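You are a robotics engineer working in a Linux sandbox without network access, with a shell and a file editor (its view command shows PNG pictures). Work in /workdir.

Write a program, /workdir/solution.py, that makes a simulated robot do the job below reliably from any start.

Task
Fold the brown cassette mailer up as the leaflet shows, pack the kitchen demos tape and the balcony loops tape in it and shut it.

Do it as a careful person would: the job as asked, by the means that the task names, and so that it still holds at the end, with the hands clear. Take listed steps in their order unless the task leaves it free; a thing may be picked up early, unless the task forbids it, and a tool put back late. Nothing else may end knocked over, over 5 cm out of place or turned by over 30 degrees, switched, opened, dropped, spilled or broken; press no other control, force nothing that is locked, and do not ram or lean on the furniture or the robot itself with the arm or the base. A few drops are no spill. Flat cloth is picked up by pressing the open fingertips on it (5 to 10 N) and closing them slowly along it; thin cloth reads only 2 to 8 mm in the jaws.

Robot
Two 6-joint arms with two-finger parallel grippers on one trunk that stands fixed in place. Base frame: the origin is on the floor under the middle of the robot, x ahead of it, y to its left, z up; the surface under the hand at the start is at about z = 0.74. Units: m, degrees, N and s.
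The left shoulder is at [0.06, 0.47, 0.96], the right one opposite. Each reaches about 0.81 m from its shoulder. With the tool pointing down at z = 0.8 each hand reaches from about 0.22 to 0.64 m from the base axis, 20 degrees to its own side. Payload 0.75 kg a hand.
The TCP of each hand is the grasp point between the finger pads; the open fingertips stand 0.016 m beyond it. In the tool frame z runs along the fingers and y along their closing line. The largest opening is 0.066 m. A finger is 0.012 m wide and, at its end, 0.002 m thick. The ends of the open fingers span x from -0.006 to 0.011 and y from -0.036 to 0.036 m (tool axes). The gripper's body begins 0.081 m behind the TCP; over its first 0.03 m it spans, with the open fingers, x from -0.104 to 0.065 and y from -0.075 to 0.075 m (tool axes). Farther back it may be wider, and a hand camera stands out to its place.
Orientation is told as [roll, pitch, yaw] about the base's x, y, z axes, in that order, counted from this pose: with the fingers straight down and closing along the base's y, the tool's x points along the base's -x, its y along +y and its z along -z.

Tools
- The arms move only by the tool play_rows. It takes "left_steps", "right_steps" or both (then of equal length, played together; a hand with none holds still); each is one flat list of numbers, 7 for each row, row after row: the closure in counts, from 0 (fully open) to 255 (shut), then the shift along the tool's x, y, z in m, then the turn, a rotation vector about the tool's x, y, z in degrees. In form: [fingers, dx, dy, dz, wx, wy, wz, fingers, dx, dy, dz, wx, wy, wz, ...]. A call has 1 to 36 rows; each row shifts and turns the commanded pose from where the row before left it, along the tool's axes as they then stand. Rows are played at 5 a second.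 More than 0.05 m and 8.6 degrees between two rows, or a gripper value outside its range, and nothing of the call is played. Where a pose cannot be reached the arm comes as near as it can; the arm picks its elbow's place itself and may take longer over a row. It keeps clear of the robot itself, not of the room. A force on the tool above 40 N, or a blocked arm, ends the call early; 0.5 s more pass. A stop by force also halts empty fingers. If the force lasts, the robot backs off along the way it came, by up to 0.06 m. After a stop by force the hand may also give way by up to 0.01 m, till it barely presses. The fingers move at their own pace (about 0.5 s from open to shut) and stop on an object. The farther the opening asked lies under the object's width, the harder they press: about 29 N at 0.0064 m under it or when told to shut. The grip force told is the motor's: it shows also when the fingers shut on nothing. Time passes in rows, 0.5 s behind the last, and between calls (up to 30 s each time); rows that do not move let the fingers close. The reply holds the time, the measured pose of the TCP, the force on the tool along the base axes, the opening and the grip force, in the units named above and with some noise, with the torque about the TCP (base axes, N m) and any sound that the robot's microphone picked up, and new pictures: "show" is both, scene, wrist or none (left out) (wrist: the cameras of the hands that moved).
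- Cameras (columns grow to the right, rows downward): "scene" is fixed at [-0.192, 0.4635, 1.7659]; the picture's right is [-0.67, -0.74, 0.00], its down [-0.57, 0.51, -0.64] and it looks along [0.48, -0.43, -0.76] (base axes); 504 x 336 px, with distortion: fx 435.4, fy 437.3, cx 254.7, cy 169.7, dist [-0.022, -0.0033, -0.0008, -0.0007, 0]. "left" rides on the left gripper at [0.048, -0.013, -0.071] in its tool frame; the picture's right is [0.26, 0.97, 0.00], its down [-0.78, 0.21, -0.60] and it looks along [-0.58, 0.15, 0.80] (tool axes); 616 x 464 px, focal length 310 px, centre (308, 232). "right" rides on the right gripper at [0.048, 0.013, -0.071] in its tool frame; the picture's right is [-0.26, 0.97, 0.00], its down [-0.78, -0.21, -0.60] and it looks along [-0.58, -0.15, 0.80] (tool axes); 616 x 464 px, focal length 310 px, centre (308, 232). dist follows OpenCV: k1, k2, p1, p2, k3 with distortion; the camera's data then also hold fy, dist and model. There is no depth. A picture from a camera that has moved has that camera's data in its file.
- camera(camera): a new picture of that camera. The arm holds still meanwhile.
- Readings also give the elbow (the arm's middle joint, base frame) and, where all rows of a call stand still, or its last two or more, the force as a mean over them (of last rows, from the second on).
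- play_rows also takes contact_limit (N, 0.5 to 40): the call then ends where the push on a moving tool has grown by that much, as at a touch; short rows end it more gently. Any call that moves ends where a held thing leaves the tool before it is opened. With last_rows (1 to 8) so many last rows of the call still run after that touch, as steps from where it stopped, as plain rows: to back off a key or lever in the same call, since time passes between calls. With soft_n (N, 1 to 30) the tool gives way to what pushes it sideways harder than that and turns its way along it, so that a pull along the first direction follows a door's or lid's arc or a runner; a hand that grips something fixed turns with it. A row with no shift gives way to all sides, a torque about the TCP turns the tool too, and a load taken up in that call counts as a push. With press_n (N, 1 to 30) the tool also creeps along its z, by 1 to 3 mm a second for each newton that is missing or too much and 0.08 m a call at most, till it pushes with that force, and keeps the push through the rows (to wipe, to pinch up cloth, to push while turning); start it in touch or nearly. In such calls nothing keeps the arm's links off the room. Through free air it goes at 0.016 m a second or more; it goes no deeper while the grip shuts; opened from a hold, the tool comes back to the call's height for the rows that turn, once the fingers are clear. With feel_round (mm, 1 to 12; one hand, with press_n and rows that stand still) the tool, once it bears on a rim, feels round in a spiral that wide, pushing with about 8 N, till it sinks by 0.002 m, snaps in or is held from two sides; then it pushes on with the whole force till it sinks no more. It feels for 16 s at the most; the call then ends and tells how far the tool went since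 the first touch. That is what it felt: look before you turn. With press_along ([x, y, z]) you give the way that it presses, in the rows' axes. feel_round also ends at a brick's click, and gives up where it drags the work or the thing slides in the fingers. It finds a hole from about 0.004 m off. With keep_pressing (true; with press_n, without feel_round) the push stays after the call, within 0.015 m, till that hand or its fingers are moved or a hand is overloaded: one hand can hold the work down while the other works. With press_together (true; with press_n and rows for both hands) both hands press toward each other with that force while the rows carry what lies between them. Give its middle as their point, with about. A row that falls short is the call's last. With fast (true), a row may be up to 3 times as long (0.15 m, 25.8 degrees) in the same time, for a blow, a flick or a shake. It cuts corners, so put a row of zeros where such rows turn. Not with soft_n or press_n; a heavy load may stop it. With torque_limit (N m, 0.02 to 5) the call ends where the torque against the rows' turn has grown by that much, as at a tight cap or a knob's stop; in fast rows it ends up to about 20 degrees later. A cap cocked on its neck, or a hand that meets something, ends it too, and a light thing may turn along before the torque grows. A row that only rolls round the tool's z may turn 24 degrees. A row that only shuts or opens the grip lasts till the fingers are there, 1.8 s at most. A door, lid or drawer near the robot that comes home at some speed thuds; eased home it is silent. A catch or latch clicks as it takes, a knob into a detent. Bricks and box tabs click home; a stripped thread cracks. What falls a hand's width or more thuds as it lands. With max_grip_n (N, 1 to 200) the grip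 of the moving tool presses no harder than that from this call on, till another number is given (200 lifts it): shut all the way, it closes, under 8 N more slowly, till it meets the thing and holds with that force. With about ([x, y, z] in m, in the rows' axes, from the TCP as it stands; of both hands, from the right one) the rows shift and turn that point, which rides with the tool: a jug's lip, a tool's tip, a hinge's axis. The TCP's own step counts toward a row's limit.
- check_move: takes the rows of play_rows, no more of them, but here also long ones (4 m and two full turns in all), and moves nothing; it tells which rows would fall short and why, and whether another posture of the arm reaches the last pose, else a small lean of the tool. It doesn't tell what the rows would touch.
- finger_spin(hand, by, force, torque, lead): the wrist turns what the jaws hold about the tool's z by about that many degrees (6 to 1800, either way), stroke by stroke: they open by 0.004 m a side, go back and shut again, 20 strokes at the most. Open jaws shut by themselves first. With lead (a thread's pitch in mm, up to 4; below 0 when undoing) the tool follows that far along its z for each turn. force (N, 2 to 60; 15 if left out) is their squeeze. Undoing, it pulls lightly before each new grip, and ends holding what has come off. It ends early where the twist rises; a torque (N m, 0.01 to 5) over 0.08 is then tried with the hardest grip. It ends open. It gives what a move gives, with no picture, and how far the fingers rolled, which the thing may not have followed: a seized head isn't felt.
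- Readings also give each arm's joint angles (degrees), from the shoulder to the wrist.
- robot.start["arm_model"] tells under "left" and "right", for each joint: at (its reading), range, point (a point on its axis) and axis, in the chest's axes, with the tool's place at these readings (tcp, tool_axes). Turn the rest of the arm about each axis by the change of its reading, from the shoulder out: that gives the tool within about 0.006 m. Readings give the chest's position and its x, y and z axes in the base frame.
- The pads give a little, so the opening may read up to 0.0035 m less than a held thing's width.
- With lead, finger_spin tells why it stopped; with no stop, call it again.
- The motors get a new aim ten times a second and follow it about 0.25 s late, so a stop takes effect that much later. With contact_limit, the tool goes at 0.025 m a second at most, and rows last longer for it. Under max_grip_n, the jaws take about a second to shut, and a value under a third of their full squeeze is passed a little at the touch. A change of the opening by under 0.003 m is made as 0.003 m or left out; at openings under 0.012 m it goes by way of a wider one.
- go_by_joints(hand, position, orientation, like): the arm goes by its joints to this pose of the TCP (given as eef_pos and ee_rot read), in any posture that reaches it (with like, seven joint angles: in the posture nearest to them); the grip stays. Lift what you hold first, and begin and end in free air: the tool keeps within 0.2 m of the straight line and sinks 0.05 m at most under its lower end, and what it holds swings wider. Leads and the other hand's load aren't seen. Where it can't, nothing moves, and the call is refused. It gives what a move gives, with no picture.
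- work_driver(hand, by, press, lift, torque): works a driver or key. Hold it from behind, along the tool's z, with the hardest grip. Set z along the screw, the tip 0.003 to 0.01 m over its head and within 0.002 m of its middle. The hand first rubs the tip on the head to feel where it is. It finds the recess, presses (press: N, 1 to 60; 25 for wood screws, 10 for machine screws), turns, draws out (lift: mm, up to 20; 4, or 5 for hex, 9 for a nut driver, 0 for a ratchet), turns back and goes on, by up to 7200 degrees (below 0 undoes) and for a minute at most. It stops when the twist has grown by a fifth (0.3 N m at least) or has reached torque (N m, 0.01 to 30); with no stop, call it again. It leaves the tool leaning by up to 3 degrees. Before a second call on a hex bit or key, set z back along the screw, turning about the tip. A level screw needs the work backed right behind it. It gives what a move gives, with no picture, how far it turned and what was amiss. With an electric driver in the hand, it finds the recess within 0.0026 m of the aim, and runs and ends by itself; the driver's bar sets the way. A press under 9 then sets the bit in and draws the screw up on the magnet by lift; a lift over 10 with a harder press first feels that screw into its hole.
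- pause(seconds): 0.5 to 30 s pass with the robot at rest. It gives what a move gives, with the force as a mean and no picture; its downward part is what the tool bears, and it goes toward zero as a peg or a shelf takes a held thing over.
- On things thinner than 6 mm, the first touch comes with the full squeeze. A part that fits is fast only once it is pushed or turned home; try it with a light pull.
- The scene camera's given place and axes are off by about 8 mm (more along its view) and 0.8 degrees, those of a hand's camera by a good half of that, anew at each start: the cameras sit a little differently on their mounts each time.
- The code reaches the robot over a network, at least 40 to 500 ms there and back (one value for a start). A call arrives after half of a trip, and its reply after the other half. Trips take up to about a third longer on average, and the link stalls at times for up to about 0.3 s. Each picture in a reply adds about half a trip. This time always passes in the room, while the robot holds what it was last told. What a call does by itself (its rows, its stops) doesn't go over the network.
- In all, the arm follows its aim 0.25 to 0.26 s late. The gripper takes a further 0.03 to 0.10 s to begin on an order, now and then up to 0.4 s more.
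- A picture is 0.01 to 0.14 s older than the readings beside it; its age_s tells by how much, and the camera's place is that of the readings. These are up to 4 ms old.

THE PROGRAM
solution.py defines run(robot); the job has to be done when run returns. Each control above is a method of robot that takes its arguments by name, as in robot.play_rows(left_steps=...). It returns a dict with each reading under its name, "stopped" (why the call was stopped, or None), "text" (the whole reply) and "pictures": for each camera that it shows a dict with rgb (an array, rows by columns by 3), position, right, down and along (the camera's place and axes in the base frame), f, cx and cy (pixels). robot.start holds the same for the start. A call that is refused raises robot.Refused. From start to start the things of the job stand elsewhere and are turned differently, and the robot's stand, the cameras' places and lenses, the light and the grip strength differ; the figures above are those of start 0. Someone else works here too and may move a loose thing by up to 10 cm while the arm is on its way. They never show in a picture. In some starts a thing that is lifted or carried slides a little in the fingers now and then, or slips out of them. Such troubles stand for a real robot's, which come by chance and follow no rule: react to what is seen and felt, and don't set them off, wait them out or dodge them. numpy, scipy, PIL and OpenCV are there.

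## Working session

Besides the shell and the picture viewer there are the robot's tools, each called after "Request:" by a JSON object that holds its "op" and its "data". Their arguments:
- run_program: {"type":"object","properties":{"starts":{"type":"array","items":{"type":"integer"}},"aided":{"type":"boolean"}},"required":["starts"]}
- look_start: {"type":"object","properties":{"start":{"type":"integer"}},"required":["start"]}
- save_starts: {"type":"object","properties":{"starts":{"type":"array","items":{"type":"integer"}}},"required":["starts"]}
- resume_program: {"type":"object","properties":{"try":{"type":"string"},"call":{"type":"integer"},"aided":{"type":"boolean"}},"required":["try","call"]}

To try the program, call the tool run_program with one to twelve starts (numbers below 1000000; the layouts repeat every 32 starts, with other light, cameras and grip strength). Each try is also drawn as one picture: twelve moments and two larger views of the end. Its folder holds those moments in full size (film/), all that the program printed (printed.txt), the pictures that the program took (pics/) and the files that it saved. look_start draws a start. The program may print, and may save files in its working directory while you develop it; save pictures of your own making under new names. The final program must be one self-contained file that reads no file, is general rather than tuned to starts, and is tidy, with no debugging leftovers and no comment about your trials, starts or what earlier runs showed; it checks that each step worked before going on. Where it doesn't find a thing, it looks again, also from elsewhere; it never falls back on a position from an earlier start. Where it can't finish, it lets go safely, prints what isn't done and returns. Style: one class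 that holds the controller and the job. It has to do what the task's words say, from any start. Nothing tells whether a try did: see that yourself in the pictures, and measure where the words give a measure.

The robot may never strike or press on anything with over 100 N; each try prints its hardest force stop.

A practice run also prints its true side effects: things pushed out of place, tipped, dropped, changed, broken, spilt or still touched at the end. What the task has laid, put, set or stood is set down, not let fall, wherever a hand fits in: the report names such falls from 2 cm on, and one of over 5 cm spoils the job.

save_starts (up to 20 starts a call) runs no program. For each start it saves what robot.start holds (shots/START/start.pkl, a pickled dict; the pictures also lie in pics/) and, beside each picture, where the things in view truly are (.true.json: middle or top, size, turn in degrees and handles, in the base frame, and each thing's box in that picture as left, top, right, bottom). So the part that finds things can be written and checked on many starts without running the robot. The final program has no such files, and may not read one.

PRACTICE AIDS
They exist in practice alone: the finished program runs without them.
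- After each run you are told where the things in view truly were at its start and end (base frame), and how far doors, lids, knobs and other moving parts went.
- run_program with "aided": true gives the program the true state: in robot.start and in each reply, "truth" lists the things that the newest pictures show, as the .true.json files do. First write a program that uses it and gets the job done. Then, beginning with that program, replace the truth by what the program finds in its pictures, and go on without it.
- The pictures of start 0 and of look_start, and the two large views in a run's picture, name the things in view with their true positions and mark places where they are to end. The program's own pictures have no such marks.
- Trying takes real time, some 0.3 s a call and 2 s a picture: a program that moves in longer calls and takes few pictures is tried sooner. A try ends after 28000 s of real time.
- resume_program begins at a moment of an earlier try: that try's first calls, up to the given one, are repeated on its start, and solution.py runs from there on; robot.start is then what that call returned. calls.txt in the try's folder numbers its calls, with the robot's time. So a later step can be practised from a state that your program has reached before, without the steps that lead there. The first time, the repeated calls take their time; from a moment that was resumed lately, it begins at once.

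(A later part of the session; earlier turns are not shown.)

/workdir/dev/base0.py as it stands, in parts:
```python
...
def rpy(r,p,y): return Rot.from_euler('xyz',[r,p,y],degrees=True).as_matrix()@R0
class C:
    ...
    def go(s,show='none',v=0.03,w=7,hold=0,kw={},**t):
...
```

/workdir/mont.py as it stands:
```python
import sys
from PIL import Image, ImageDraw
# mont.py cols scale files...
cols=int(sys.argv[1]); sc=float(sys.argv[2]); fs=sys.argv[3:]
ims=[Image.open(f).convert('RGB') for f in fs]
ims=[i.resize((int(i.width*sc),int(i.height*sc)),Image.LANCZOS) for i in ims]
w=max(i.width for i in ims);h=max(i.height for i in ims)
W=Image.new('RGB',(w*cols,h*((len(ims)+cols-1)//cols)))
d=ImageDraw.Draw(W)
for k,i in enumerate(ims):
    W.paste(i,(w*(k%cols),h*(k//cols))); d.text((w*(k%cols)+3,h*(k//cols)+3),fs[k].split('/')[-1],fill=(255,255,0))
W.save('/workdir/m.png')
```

View /workdir/m.png

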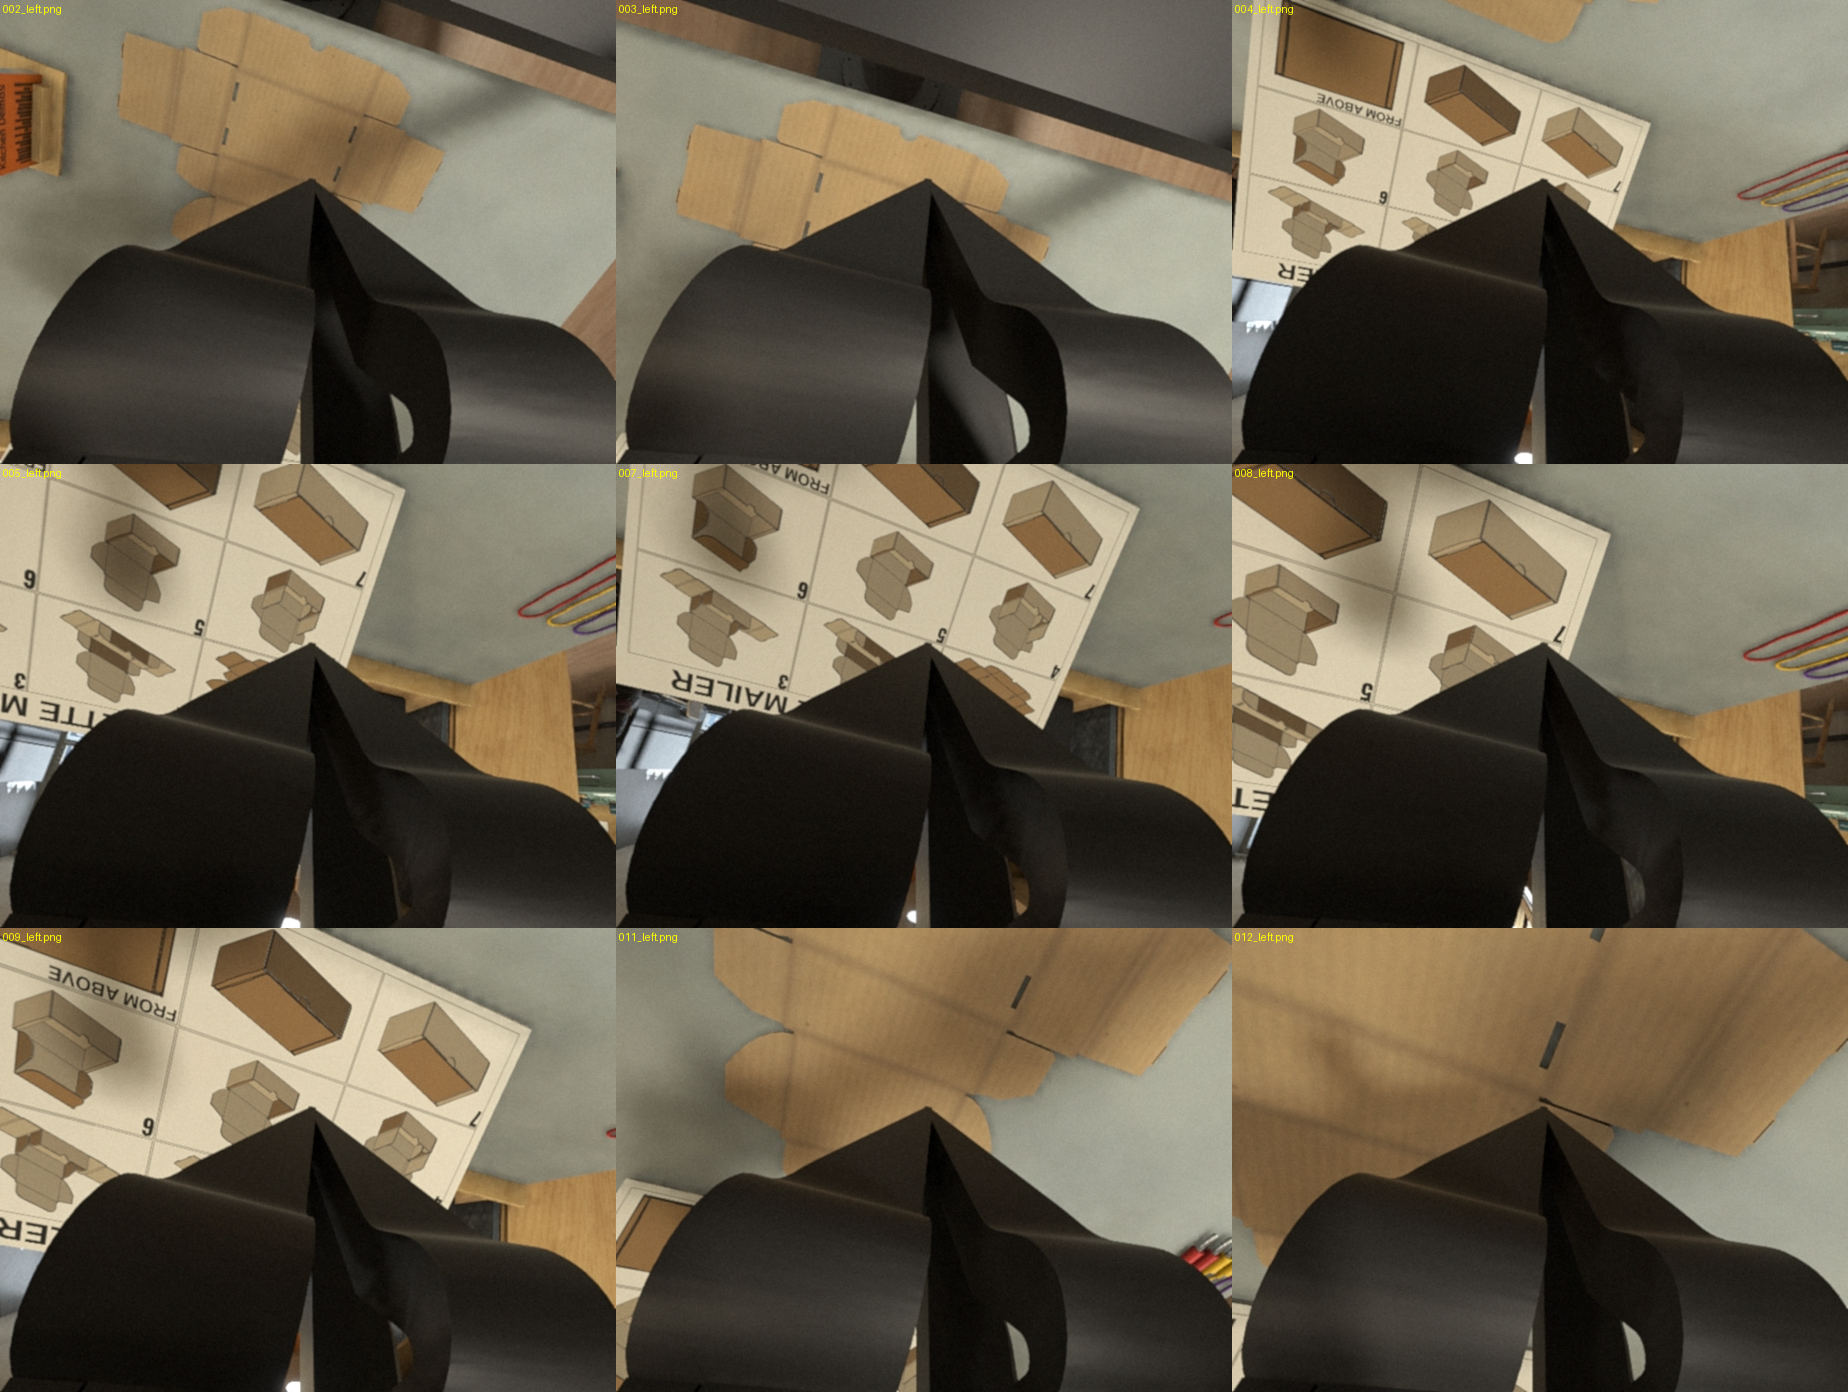

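View /workdir/runs/004_start2/film.png

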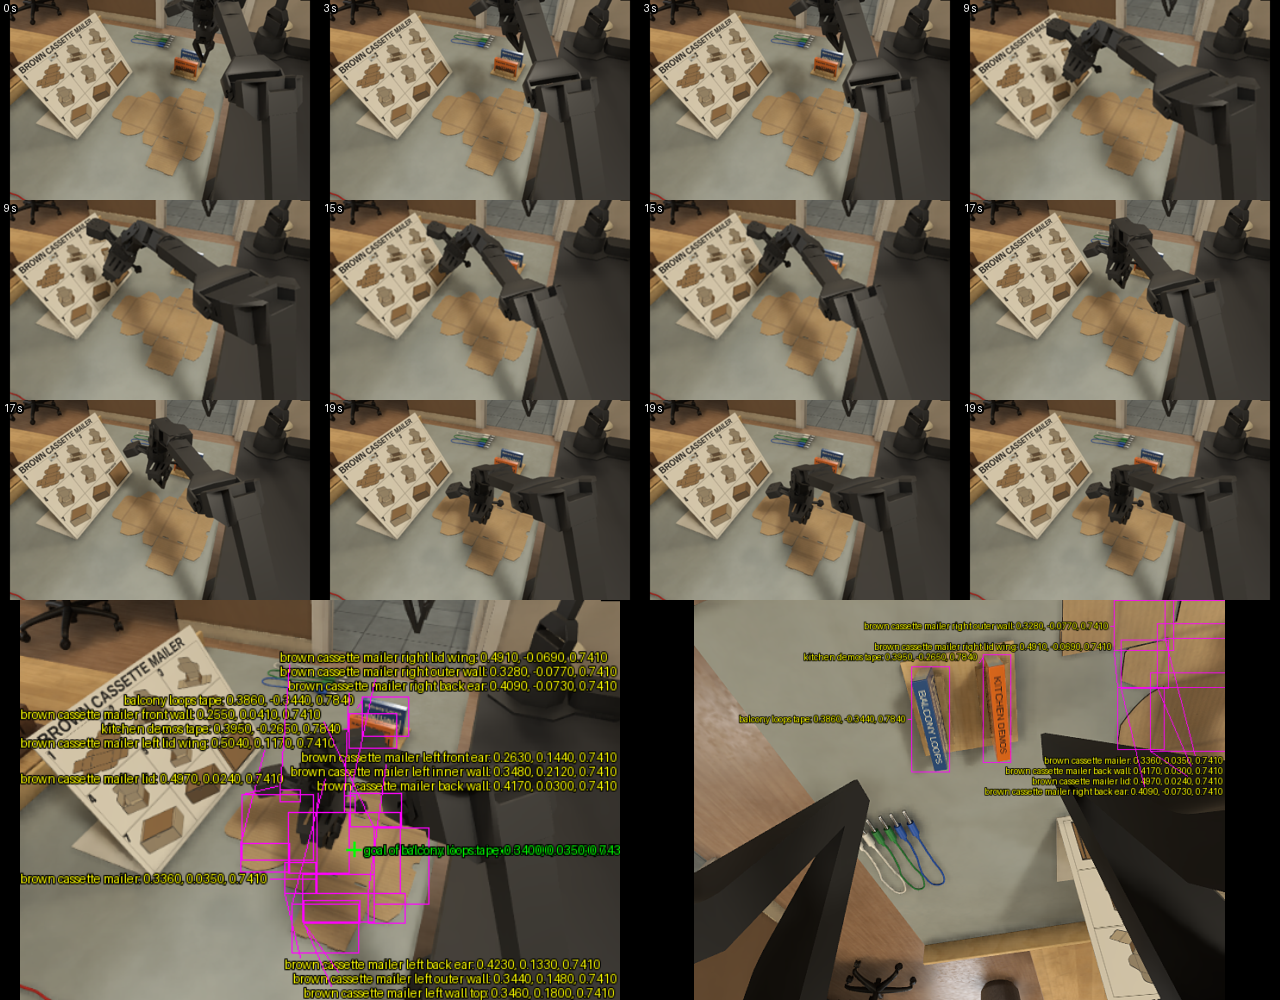

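```bash
cd /workdir; cat > dev/kin.py <<'E'
import numpy as np, pickle
from scipy.spatial.transform import Rotation as Rot
np.set_printoptions(precision=4,suppress=True,linewidth=200)
for st in (0,2,22):
  s=pickle.load(open(f'shots/{st}/start.pkl','rb'))
  for h in('left','right'):
    m=s['arm_model'][h]
    # undo to zero pose
    P=np.array(m['point']);A=np.array(m['axis']);t=np.array(m['tcp']);T=np.array(m['tool_axes']).T
    for j in range(6,-1,-1):
        if j==2: continue
        R=Rot.from_rotvec(-np.radians(m['at'][j])*A[j]/np.linalg.norm(A[j])).as_matrix()
        for k in range(j+1,7): P[k]=P[j]+R@(P[k]-P[j]); A[k]=R@A[k]
        t=P[j]+R@(t-P[j]);T=R@T
    print(h);print(np.c_[P,A]);print(t);print(T)
E
python3 dev/kin.py | head -26
cat dev/base0.py > solution.py; cat >> solution.py <<'E'
def run(robot):
    c=C(robot)
    c.go(right=([0.33,-0.3,1.05],rpy(0,0,0),0),left=([0.36,0.1,1.0],rpy(0,0,0),0))
    c.go(left=([0.55,0.18,1.0],rpy(0,-35,0),0),show='wrist')
    c.go(left=([0.58,0.18,1.0],rpy(0,-45,0),0),show='wrist')
    c.go(left=([0.58,0.10,1.0],rpy(0,-45,0),0),show='wrist')
    c.go(left=([0.55,0.06,1.0],rpy(0,-45,-15),0),show='wrist')
    c.go(left=([0.57,0.18,0.92],rpy(0,-40,0),0),show='wrist')
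    c.go(left=([0.57,0.06,0.92],rpy(0,-40,-10),0),show='wrist')
    c.go(left=([0.45,0.15,0.95],rpy(0,10,0),0),show='wrist')
    c.go(left=([0.36,0.15,0.95],rpy(0,10,0),0),show='wrist')
    c.go(left=([0.38,0.24,0.80],rpy(0,0,-90),0),show='wrist')
    c.go(left=([0.38,0.26,0.78],rpy(0,-20,-90),0),show='wrist')
    c.go(left=([0.38,0.16,0.92],rpy(0,-45,-90),0),right=([0.38,-0.02,0.9],rpy(0,0,0),0),show='both')
    c.go(left=([0.38,0.16,0.92],rpy(0,-45,-90),0),right=([0.38,-0.02,0.9],rpy(0,0,90),0),show='both')
    c.go(left=([0.38,0.16,0.92],rpy(0,-45,-90),0),right=([0.38,-0.02,0.9],rpy(0,0,90),255),hold=4,show='both')
E
```

```text
left
[[ 0.06    0.47   -0.048   0.      0.     -1.    ]
 [ 0.06    0.47    0.     -0.0001  1.      0.    ]
 [ 0.06    0.47    0.      0.      0.      0.    ]
 [ 0.1196  0.47    0.3    -0.0001  1.      0.    ]
 [ 0.1197  0.47    0.5    -0.0001  0.     -1.    ]
 [ 0.1197  0.47    0.6    -0.      1.      0.    ]
 [ 0.1196  0.47    0.7047 -0.0001  0.     -1.    ]]
[0.1196 0.47   0.7997]
[[ 1.      0.0007 -0.0007]
 [-0.0008  1.     -0.0001]
 [ 0.0007  0.0001  1.    ]]
right
[[ 0.06   -0.47   -0.0481  0.      0.      1.    ]
 [ 0.06   -0.47   -0.      0.      1.      0.    ]
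 [ 0.06   -0.47   -0.      0.      0.      0.    ]
 [ 0.1196 -0.47    0.3     0.      1.     -0.    ]
 [ 0.1196 -0.47    0.5     0.      0.0001  1.    ]
 [ 0.1196 -0.47    0.6    -0.      1.      0.    ]
 [ 0.1196 -0.47    0.7048  0.     -0.0001  1.    ]]
[ 0.1195 -0.4701  0.7998]
[[ 1.     -0.0008 -0.0008]
 [ 0.0008  1.     -0.0001]
 [ 0.0008  0.0001  1.    ]]
left
[[ 0.06    0.47   -0.0481  0.      0.     -1.    ]
```

Request:
{"op": "run_program", "data": {"starts": [2], "aided": true}}

```text
start 2: the program ran to its end; ended at 30 s after 14 calls; force stops 0; side effects: none; picture: runs/005_start2/film.png
truly, at the start (base frame, m): brown cassette mailer middle [0.336, 0.035, 0.741], turned -94.0 degrees; kitchen demos tape middle [0.395, -0.265, 0.784], turned -97.0 degrees; brown cassette mailer inside top [0.34, 0.035, 0.743], turned -94.0 degrees; balcony loops tape middle [0.386, -0.344, 0.784], turned -97.0 degrees; tape stand middle [0.39, -0.304, 0.753], turned -97.0 degrees; brown cassette mailer front wall middle [0.255, 0.041, 0.741], turned to 0.0 degrees (shut 90.0, open 0.0); brown cassette mailer right inner wall middle [0.324, -0.141, 0.741], turned to 0.0 degrees (shut 90.0, open 0.0); brown cassette mailer right front ear middle [0.249, -0.062, 0.741], turned to -0.0 degrees (shut 90.0, open 0.0); brown cassette mailer right wall top middle [0.326, -0.109, 0.741], turned to 0.0 degrees (shut 90.0, open 0.0); brown cassette mailer right outer wall middle [0.328, -0.077, 0.741], turned to -0.0 degrees (shut 90.0, open 0.0); brown cassette mailer back wall middle [0.417, 0.03, 0.741], turned to -0.0 degrees (shut 90.0, open 0.0); brown cassette mailer left front ear middle [0.263, 0.144, 0.741], turned to -0.0 degrees (shut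 90.0, open 0.0); brown cassette mailer right back ear middle [0.409, -0.073, 0.741], turned to 0.0 degrees (shut 90.0, open 0.0); brown cassette mailer left outer wall middle [0.344, 0.148, 0.741], turned to -0.0 degrees (shut 90.0, open 0.0); brown cassette mailer left wall top middle [0.346, 0.18, 0.741], turned to 0.0 degrees (shut 90.0, open 0.0); brown cassette mailer left back ear middle [0.423, 0.133, 0.741], turned to 0.0 degrees (shut 90.0, open 0.0)
truly, at the end (base frame, m): brown cassette mailer middle [0.336, 0.035, 0.741], turned -94.0 degrees; kitchen demos tape middle [0.395, -0.265, 0.784], turned -97.0 degrees; brown cassette mailer inside top [0.34, 0.035, 0.743], turned -94.0 degrees; balcony loops tape middle [0.386, -0.344, 0.784], turned -97.0 degrees; brown cassette mailer right back ear middle [0.409, -0.073, 0.741], turned to 0.0 degrees (shut 90.0, open 0.0); brown cassette mailer back wall middle [0.417, 0.03, 0.741], turned to -0.0 degrees (shut 90.0, open 0.0); brown cassette mailer right outer wall middle [0.328, -0.077, 0.741], turned to -0.0 degrees (shut 90.0, open 0.0); brown cassette mailer left wall top middle [0.346, 0.18, 0.741], turned to 0.0 degrees (shut 90.0, open 0.0); brown cassette mailer left outer wall middle [0.344, 0.148, 0.741], turned to -0.0 degrees (shut 90.0, open 0.0); brown cassette mailer left back ear middle [0.423, 0.133, 0.741], turned to 0.0 degrees (shut 90.0, open 0.0); brown cassette mailer left inner wall middle [0.348, 0.212, 0.741], turned to 0.0 degrees (shut 90.0, open 0.0); brown cassette mailer right wall top middle [0.326, -0.109, 0.741], turned to 0.0 degrees (shut 90.0, open 0.0); brown cassette mailer right lid wing middle [0.491, -0.069, 0.741], turned to 0.0 degrees (shut 90.0, open 0.0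); brown cassette mailer lid middle [0.497, 0.024, 0.741], turned to -0.0 degrees (shut 90.0, open 0.0); brown cassette mailer right inner wall middle [0.324, -0.141, 0.741], turned to 0.0 degrees (shut 90.0, open 0.0); brown cassette mailer right front ear middle [0.249, -0.062, 0.741], turned to -0.0 degrees (shut 90.0, open 0.0)
truly, parts that move: brown cassette mailer front wall turns from 90 (shut) to 0 (open) degrees: 0 at the start, 0 to 0 on the way, 0 at the end; brown cassette mailer right inner wall turns from 90 (shut) to 0 (open) degrees: 0 at the start, 0 to 0 on the way, 0 at the end; brown cassette mailer right front ear turns from 90 (shut) to 0 (open) degrees: -0 at the start, -0 to -0 on the way, -0 at the end; brown cassette mailer right wall top turns from 90 (shut) to 0 (open) degrees: 0 at the start, 0 to 0 on the way, 0 at the end; brown cassette mailer right outer wall turns from 90 (shut) to 0 (open) degrees: -0 at the start, -0 to -0 on the way, -0 at the end; brown cassette mailer back wall turns from 90 (shut) to 0 (open) degrees: -0 at the start, -0 to -0 on the way, -0 at the end; brown cassette mailer left front ear turns from 90 (shut) to 0 (open) degrees: -0 at the start, -0 to -0 on the way, -0 at the end; brown cassette mailer right back ear turns from 90 (shut) to 0 (open) degrees: 0 at the start, 0 to 0 on the way, 0 at the end
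right cmd [ 0.33 -0.3   1.05] err [ 1.5  2.3 -3.7] [-0.3  0.7  0.2] F [5.3, 3.4, 2.5] J [32.3, -6.5, 0.0, 100.1, 0.2, 87.2, 32.1] None
left cmd [0.36 0.1  1.  ] err [ 0.  -2.1 -9.2] [ 1.   1.  -0.2] F [4.7, -7.1, 0.9] J [51.1, 25.6, 0.0, 67.2, 0.2, 88.6, 50.8] None
left cmd [0.55 0.18 1.  ] err [-2.7 -1.8  2.2] [-0.8  0.5 -0.1] F [2.1, -1.9, 2.5] J [37.7, 23.9, 0.0, 74.4, -24.1, 55.3, 47.0] None
left cmd [0.58 0.18 1.  ] err [-2.8 -2.1  7.6] [-1.4  0.2 -0. ] F [1.5, -1.1, 2.5] J [37.5, 24.8, 0.0, 76.4, -35.2, 45.8, 55.4] None
left cmd [0.58 0.1  1.  ] err [-0.8  2.3  2.2] [-0.6  0.2  0.1] F [-5.9, 5.6, -1.6] J [44.1, 36.8, 0.0, 57.2, -35.8, 56.0, 56.8] None
left cmd [0.55 0.06 1.  ] err [  1.9  -0.5 -18.1] [0.8 1.4 0.5] F [7.0, -6.9, 0.4] J [46.4, 35.7, 0.0, 62.3, -29.9, 47.5, 45.4] None
left cmd [0.57 0.18 0.92] err [ -2.   -2.2 -14.6] [ 0.5  1.5 -0. ] F [5.4, -5.8, -0.3] J [37.4, 31.8, 0.0, 82.1, -36.5, 40.0, 60.2] None
left cmd [0.57 0.06 0.92] err [-2.4  1.7  4.1] [-0.8  0.2  0.3] F [-5.9, 6.8, -0.7] J [45.2, 43.0, 0.0, 58.8, -29.5, 47.6, 49.9] None
left cmd [0.45 0.15 0.95] err [ -0.8  -1.5 -16.2] [ 0.7  1.1 -0.2] F [0.8, -1.4, -3.0] J [37.1, 39.7, 0.0, 54.6, 6.2, 95.0, 36.9] None
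left cmd [0.36 0.15 0.95] err [ 1.3  0.5 -7.2] [ 0.4  1.1 -0.4] F [5.2, -4.5, 0.9] J [43.4, 24.0, 0.0, 79.8, 7.3, 84.8, 41.8] None
left cmd [0.38 0.24 0.8 ] err [ 1.5 -5.5  6.7] [-1.1 -0.3  0.3] F [1.3, -0.6, 1.6] J [35.9, 23.8, 0.0, 109.1, 0.9, 46.2, -54.5] None
left cmd [0.38 0.26 0.78] err [-1.9 -5.1  1. ] [-0.5  0.5 -0.7] F [3.1, -1.3, -0.5] J [24.4, 23.8, 0.0, 120.2, 36.2, 33.2, -96.3] None
left cmd [0.38 0.16 0.92] err [ -2.4   2.9 -10.4] [0.4 1.5 0.2] F [-0.6, -0.2, -3.3] J [27.5, 13.3, 0.0, 115.1, 59.8, 46.8, -103.0] None
right cmd [ 0.38 -0.02  0.9 ] err [-0.8 -1.4  1.7] [-0.3 -0.1  0.2] F [-5.8, -7.4, -1.9] J [54.6, 44.5, 0.0, 51.4, -0.2, 84.3, 54.4] None
left cmd [0.38 0.16 0.92] err [-1.9  1.5 -7.8] [0.1 1.5 0.1] F [0.8, -0.2, -2.4] J [27.5, 13.2, 0.0, 114.9, 60.0, 47.0, -103.1] None
right cmd [ 0.38 -0.02  0.9 ] err [ 0.  -0.2  0.5] [-0.4 -0.2 -0.4] F [-2.3, -4.6, -0.2] J [54.7, 45.1, 0.0, 50.6, -0.4, 84.6, -34.9] None
left cmd [0.38 0.16 0.92] err [-1.6  1.  -7.5] [-0.   1.4 -0. ] F [0.2, -0.5, -2.6] J [27.5, 13.1, 0.0, 114.8, 60.1, 47.1, -103.1] None
right cmd [ 0.38 -0.02  0.9 ] err [0.8 0.3 0.1] [-0.3 -0.4  0. ] F [1.7, 1.5, 1.7] J [54.7, 45.1, 0.0, 50.6, -0.5, 84.3, -35.2] None
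```

```bash
cd /workdir; ls runs/005_start2/pics/*.png | tr '\n' ' '; python3 - <<'E'
from PIL import Image
import glob
fs=sorted(glob.glob('runs/005_start2/pics/*_left.png'))[1:7]
W=Image.new('RGB',(616*3,464*2))
for k,f in enumerate(fs): W.paste(Image.open(f).rotate(180),(616*(k%3),464*(k//3)))
W.save('m.png')
E
```

```text
runs/005_start2/pics/000_left.png runs/005_start2/pics/000_right.png runs/005_start2/pics/000_scene.png runs/005_start2/pics/002_left.png runs/005_start2/pics/003_left.png runs/005_start2/pics/004_left.png runs/005_start2/pics/006_left.png runs/005_start2/pics/007_left.png runs/005_start2/pics/008_left.png runs/005_start2/pics/010_left.png runs/005_start2/pics/011_left.png runs/005_start2/pics/012_left.png runs/005_start2/pics/014_left.png runs/005_start2/pics/015_left.png runs/005_start2/pics/015_right.png runs/005_start2/pics/015_scene.png runs/005_start2/pics/016_left.png runs/005_start2/pics/016_right.png runs/005_start2/pics/016_scene.png runs/005_start2/pics/017_left.png runs/005_start2/pics/017_right.png runs/005_start2/pics/017_scene.png 
```

View /workdir/m.png

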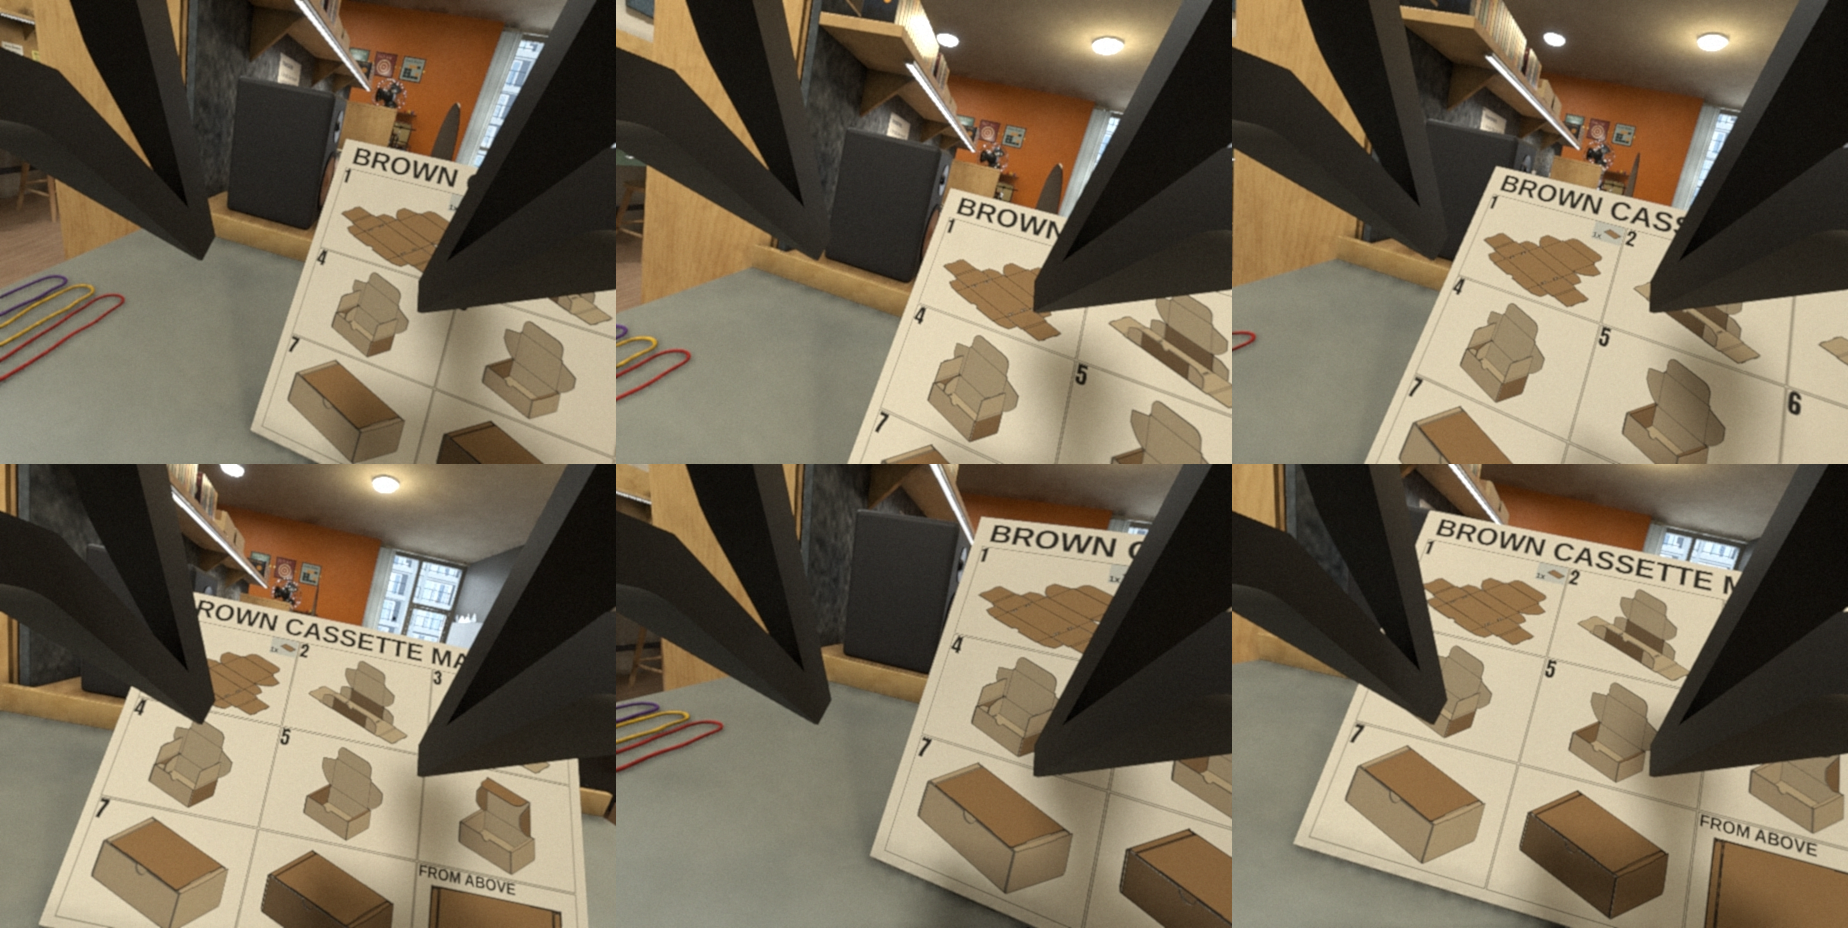

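```bash
cd /workdir; python3 mont.py 3 1 runs/005_start2/pics/0{10,12,14,15,16,17}_left.png
```

```text
(no output)
```

View /workdir/m.png

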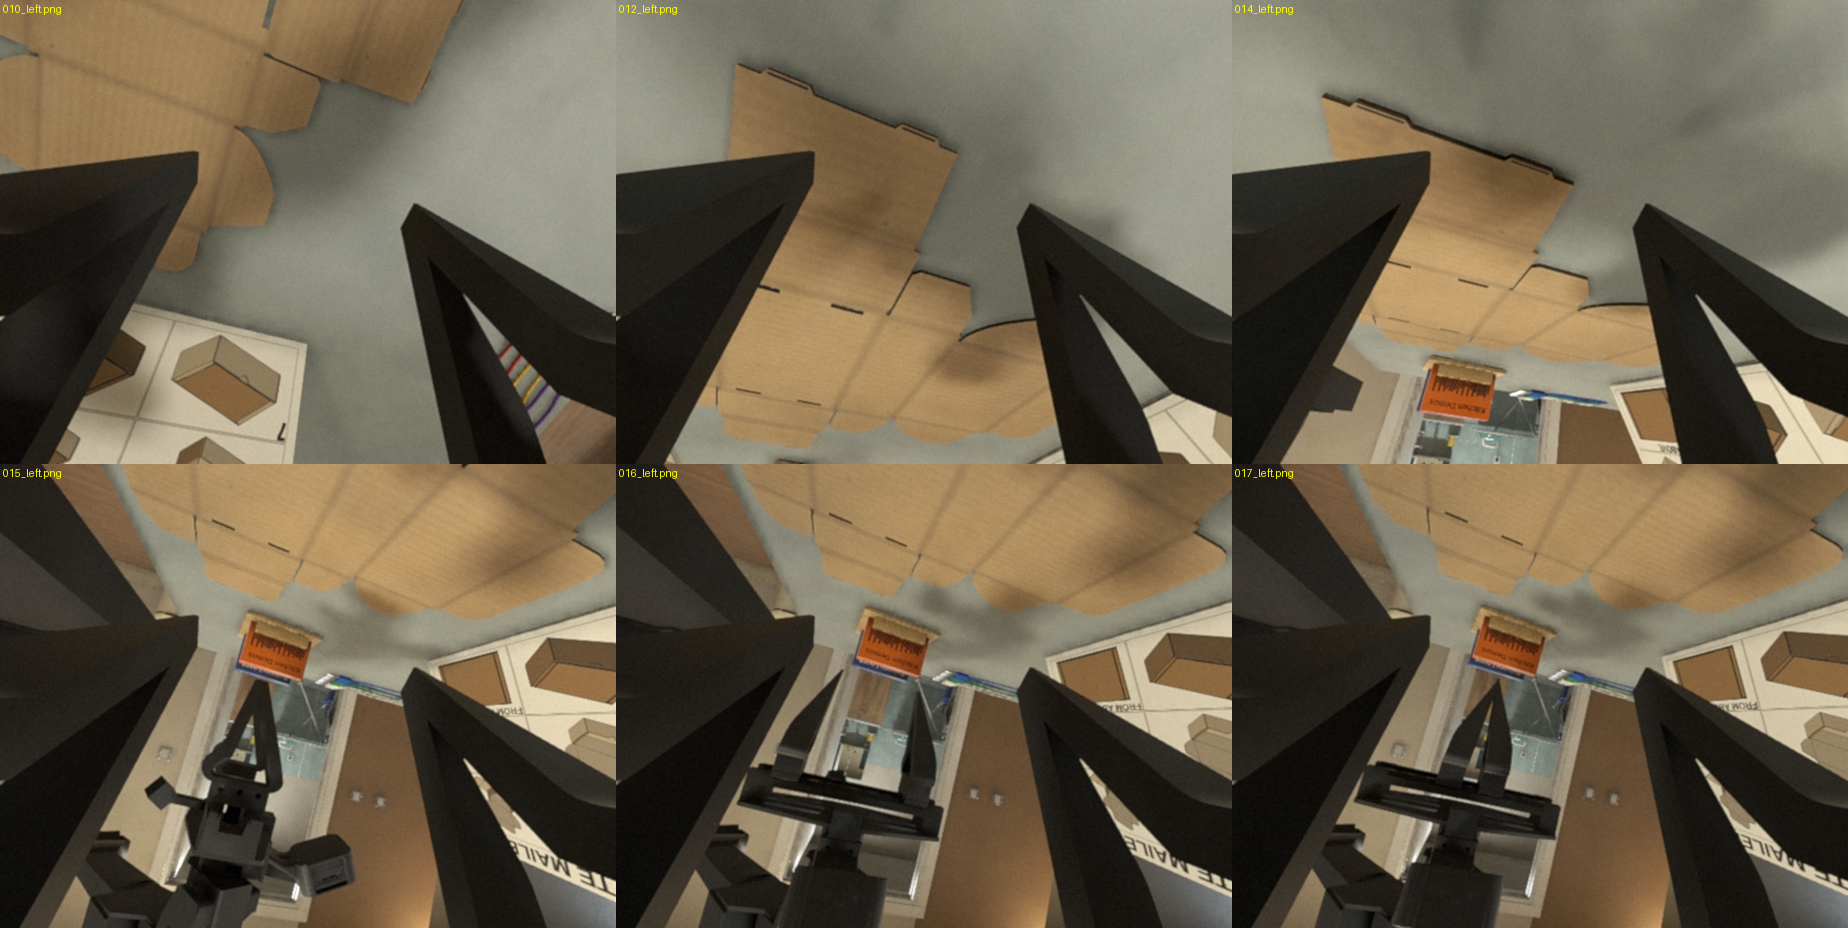

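```bash
cd /workdir; cat > dev/util.py <<'E'
import numpy as np, json, cv2, pickle, glob
from PIL import Image
from scipy.spatial.transform import Rotation as Rot
np.set_printoptions(precision=4,suppress=True,linewidth=200)
def load(f):
    p=json.load(open(f.replace('.png','.json')))
    p={k:(np.array(v) if isinstance(v,list) else v) for k,v in p.items()}
    p['rgb']=np.array(Image.open(f).convert('RGB'));return p
def camT(p):
    T=np.eye(4);R=np.c_[p['right'],p['down'],p['along']];U,_,V=np.linalg.svd(R);T[:3,:3]=U@V;T[:3,3]=p['position'];return T
def pose(x,y,z,yaw):
    T=np.eye(4);T[:3,:3]=Rot.from_euler('z',yaw,degrees=True).as_matrix();T[:3,3]=x,y,z;return T
def proj(p,Tcb,X):
    c=X@Tcb[:3,:3].T+Tcb[:3,3]
    return np.stack([p['f']*c[...,0]/c[...,2]+p['cx'],p.get('fy',p['f'])*c[...,1]/c[...,2]+p['cy']],-1)
def rect(p,Tcb,x0=-.13,x1=.28,y0=-.22,y1=.22,res=.0005,z=0.0025):
    xs=np.arange(x1,x0,-res);ys=np.arange(y1,y0,-res)
    X=np.stack([*np.meshgrid(xs,ys,indexing='ij'),np.full((len(xs),len(ys)),z)],-1)
    uv=proj(p,Tcb,X).astype(np.float32)-0.5
    return cv2.remap(p['rgb'],uv[...,0],uv[...,1],cv2.INTER_CUBIC)
E
cat > dev/t1.py <<'E'
from util import *
B=pose(.336,.035,.74,-4)
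ims=[]
for f in ['004_start2/pics/002_left','005_start2/pics/010_left','005_start2/pics/015_left','005_start2/pics/011_left']:
    p=load('runs/'+f+'.png');im=rect(p,np.linalg.inv(camT(p))@B)
    for x in(-.0525,.0525,.1105,.212): cv2.line(im,(0,int((.28-x)/.0005)),(900,int((.28-x)/.0005)),(255,0,0),1)
    for y in(-.0833,.0833,.148,-.148): cv2.line(im,(int((.22-y)/.0005),0),(int((.22-y)/.0005),900),(255,0,0),1)
    ims.append(im)
Image.fromarray(np.vstack([np.hstack(ims[:2]),np.hstack(ims[2:])])).save('m.png')
E
PYTHONPATH=dev python3 dev/t1.py
```

```text
Traceback (most recent call last):
  File "/workdir/dev/t1.py", line 1, in <module>
    from util import *
  File "/workdir/dev/util.py", line 1, in <module>
    import numpy as np, json, cv2, pickle, glob
ModuleNotFoundError: No module named 'cv2'
```

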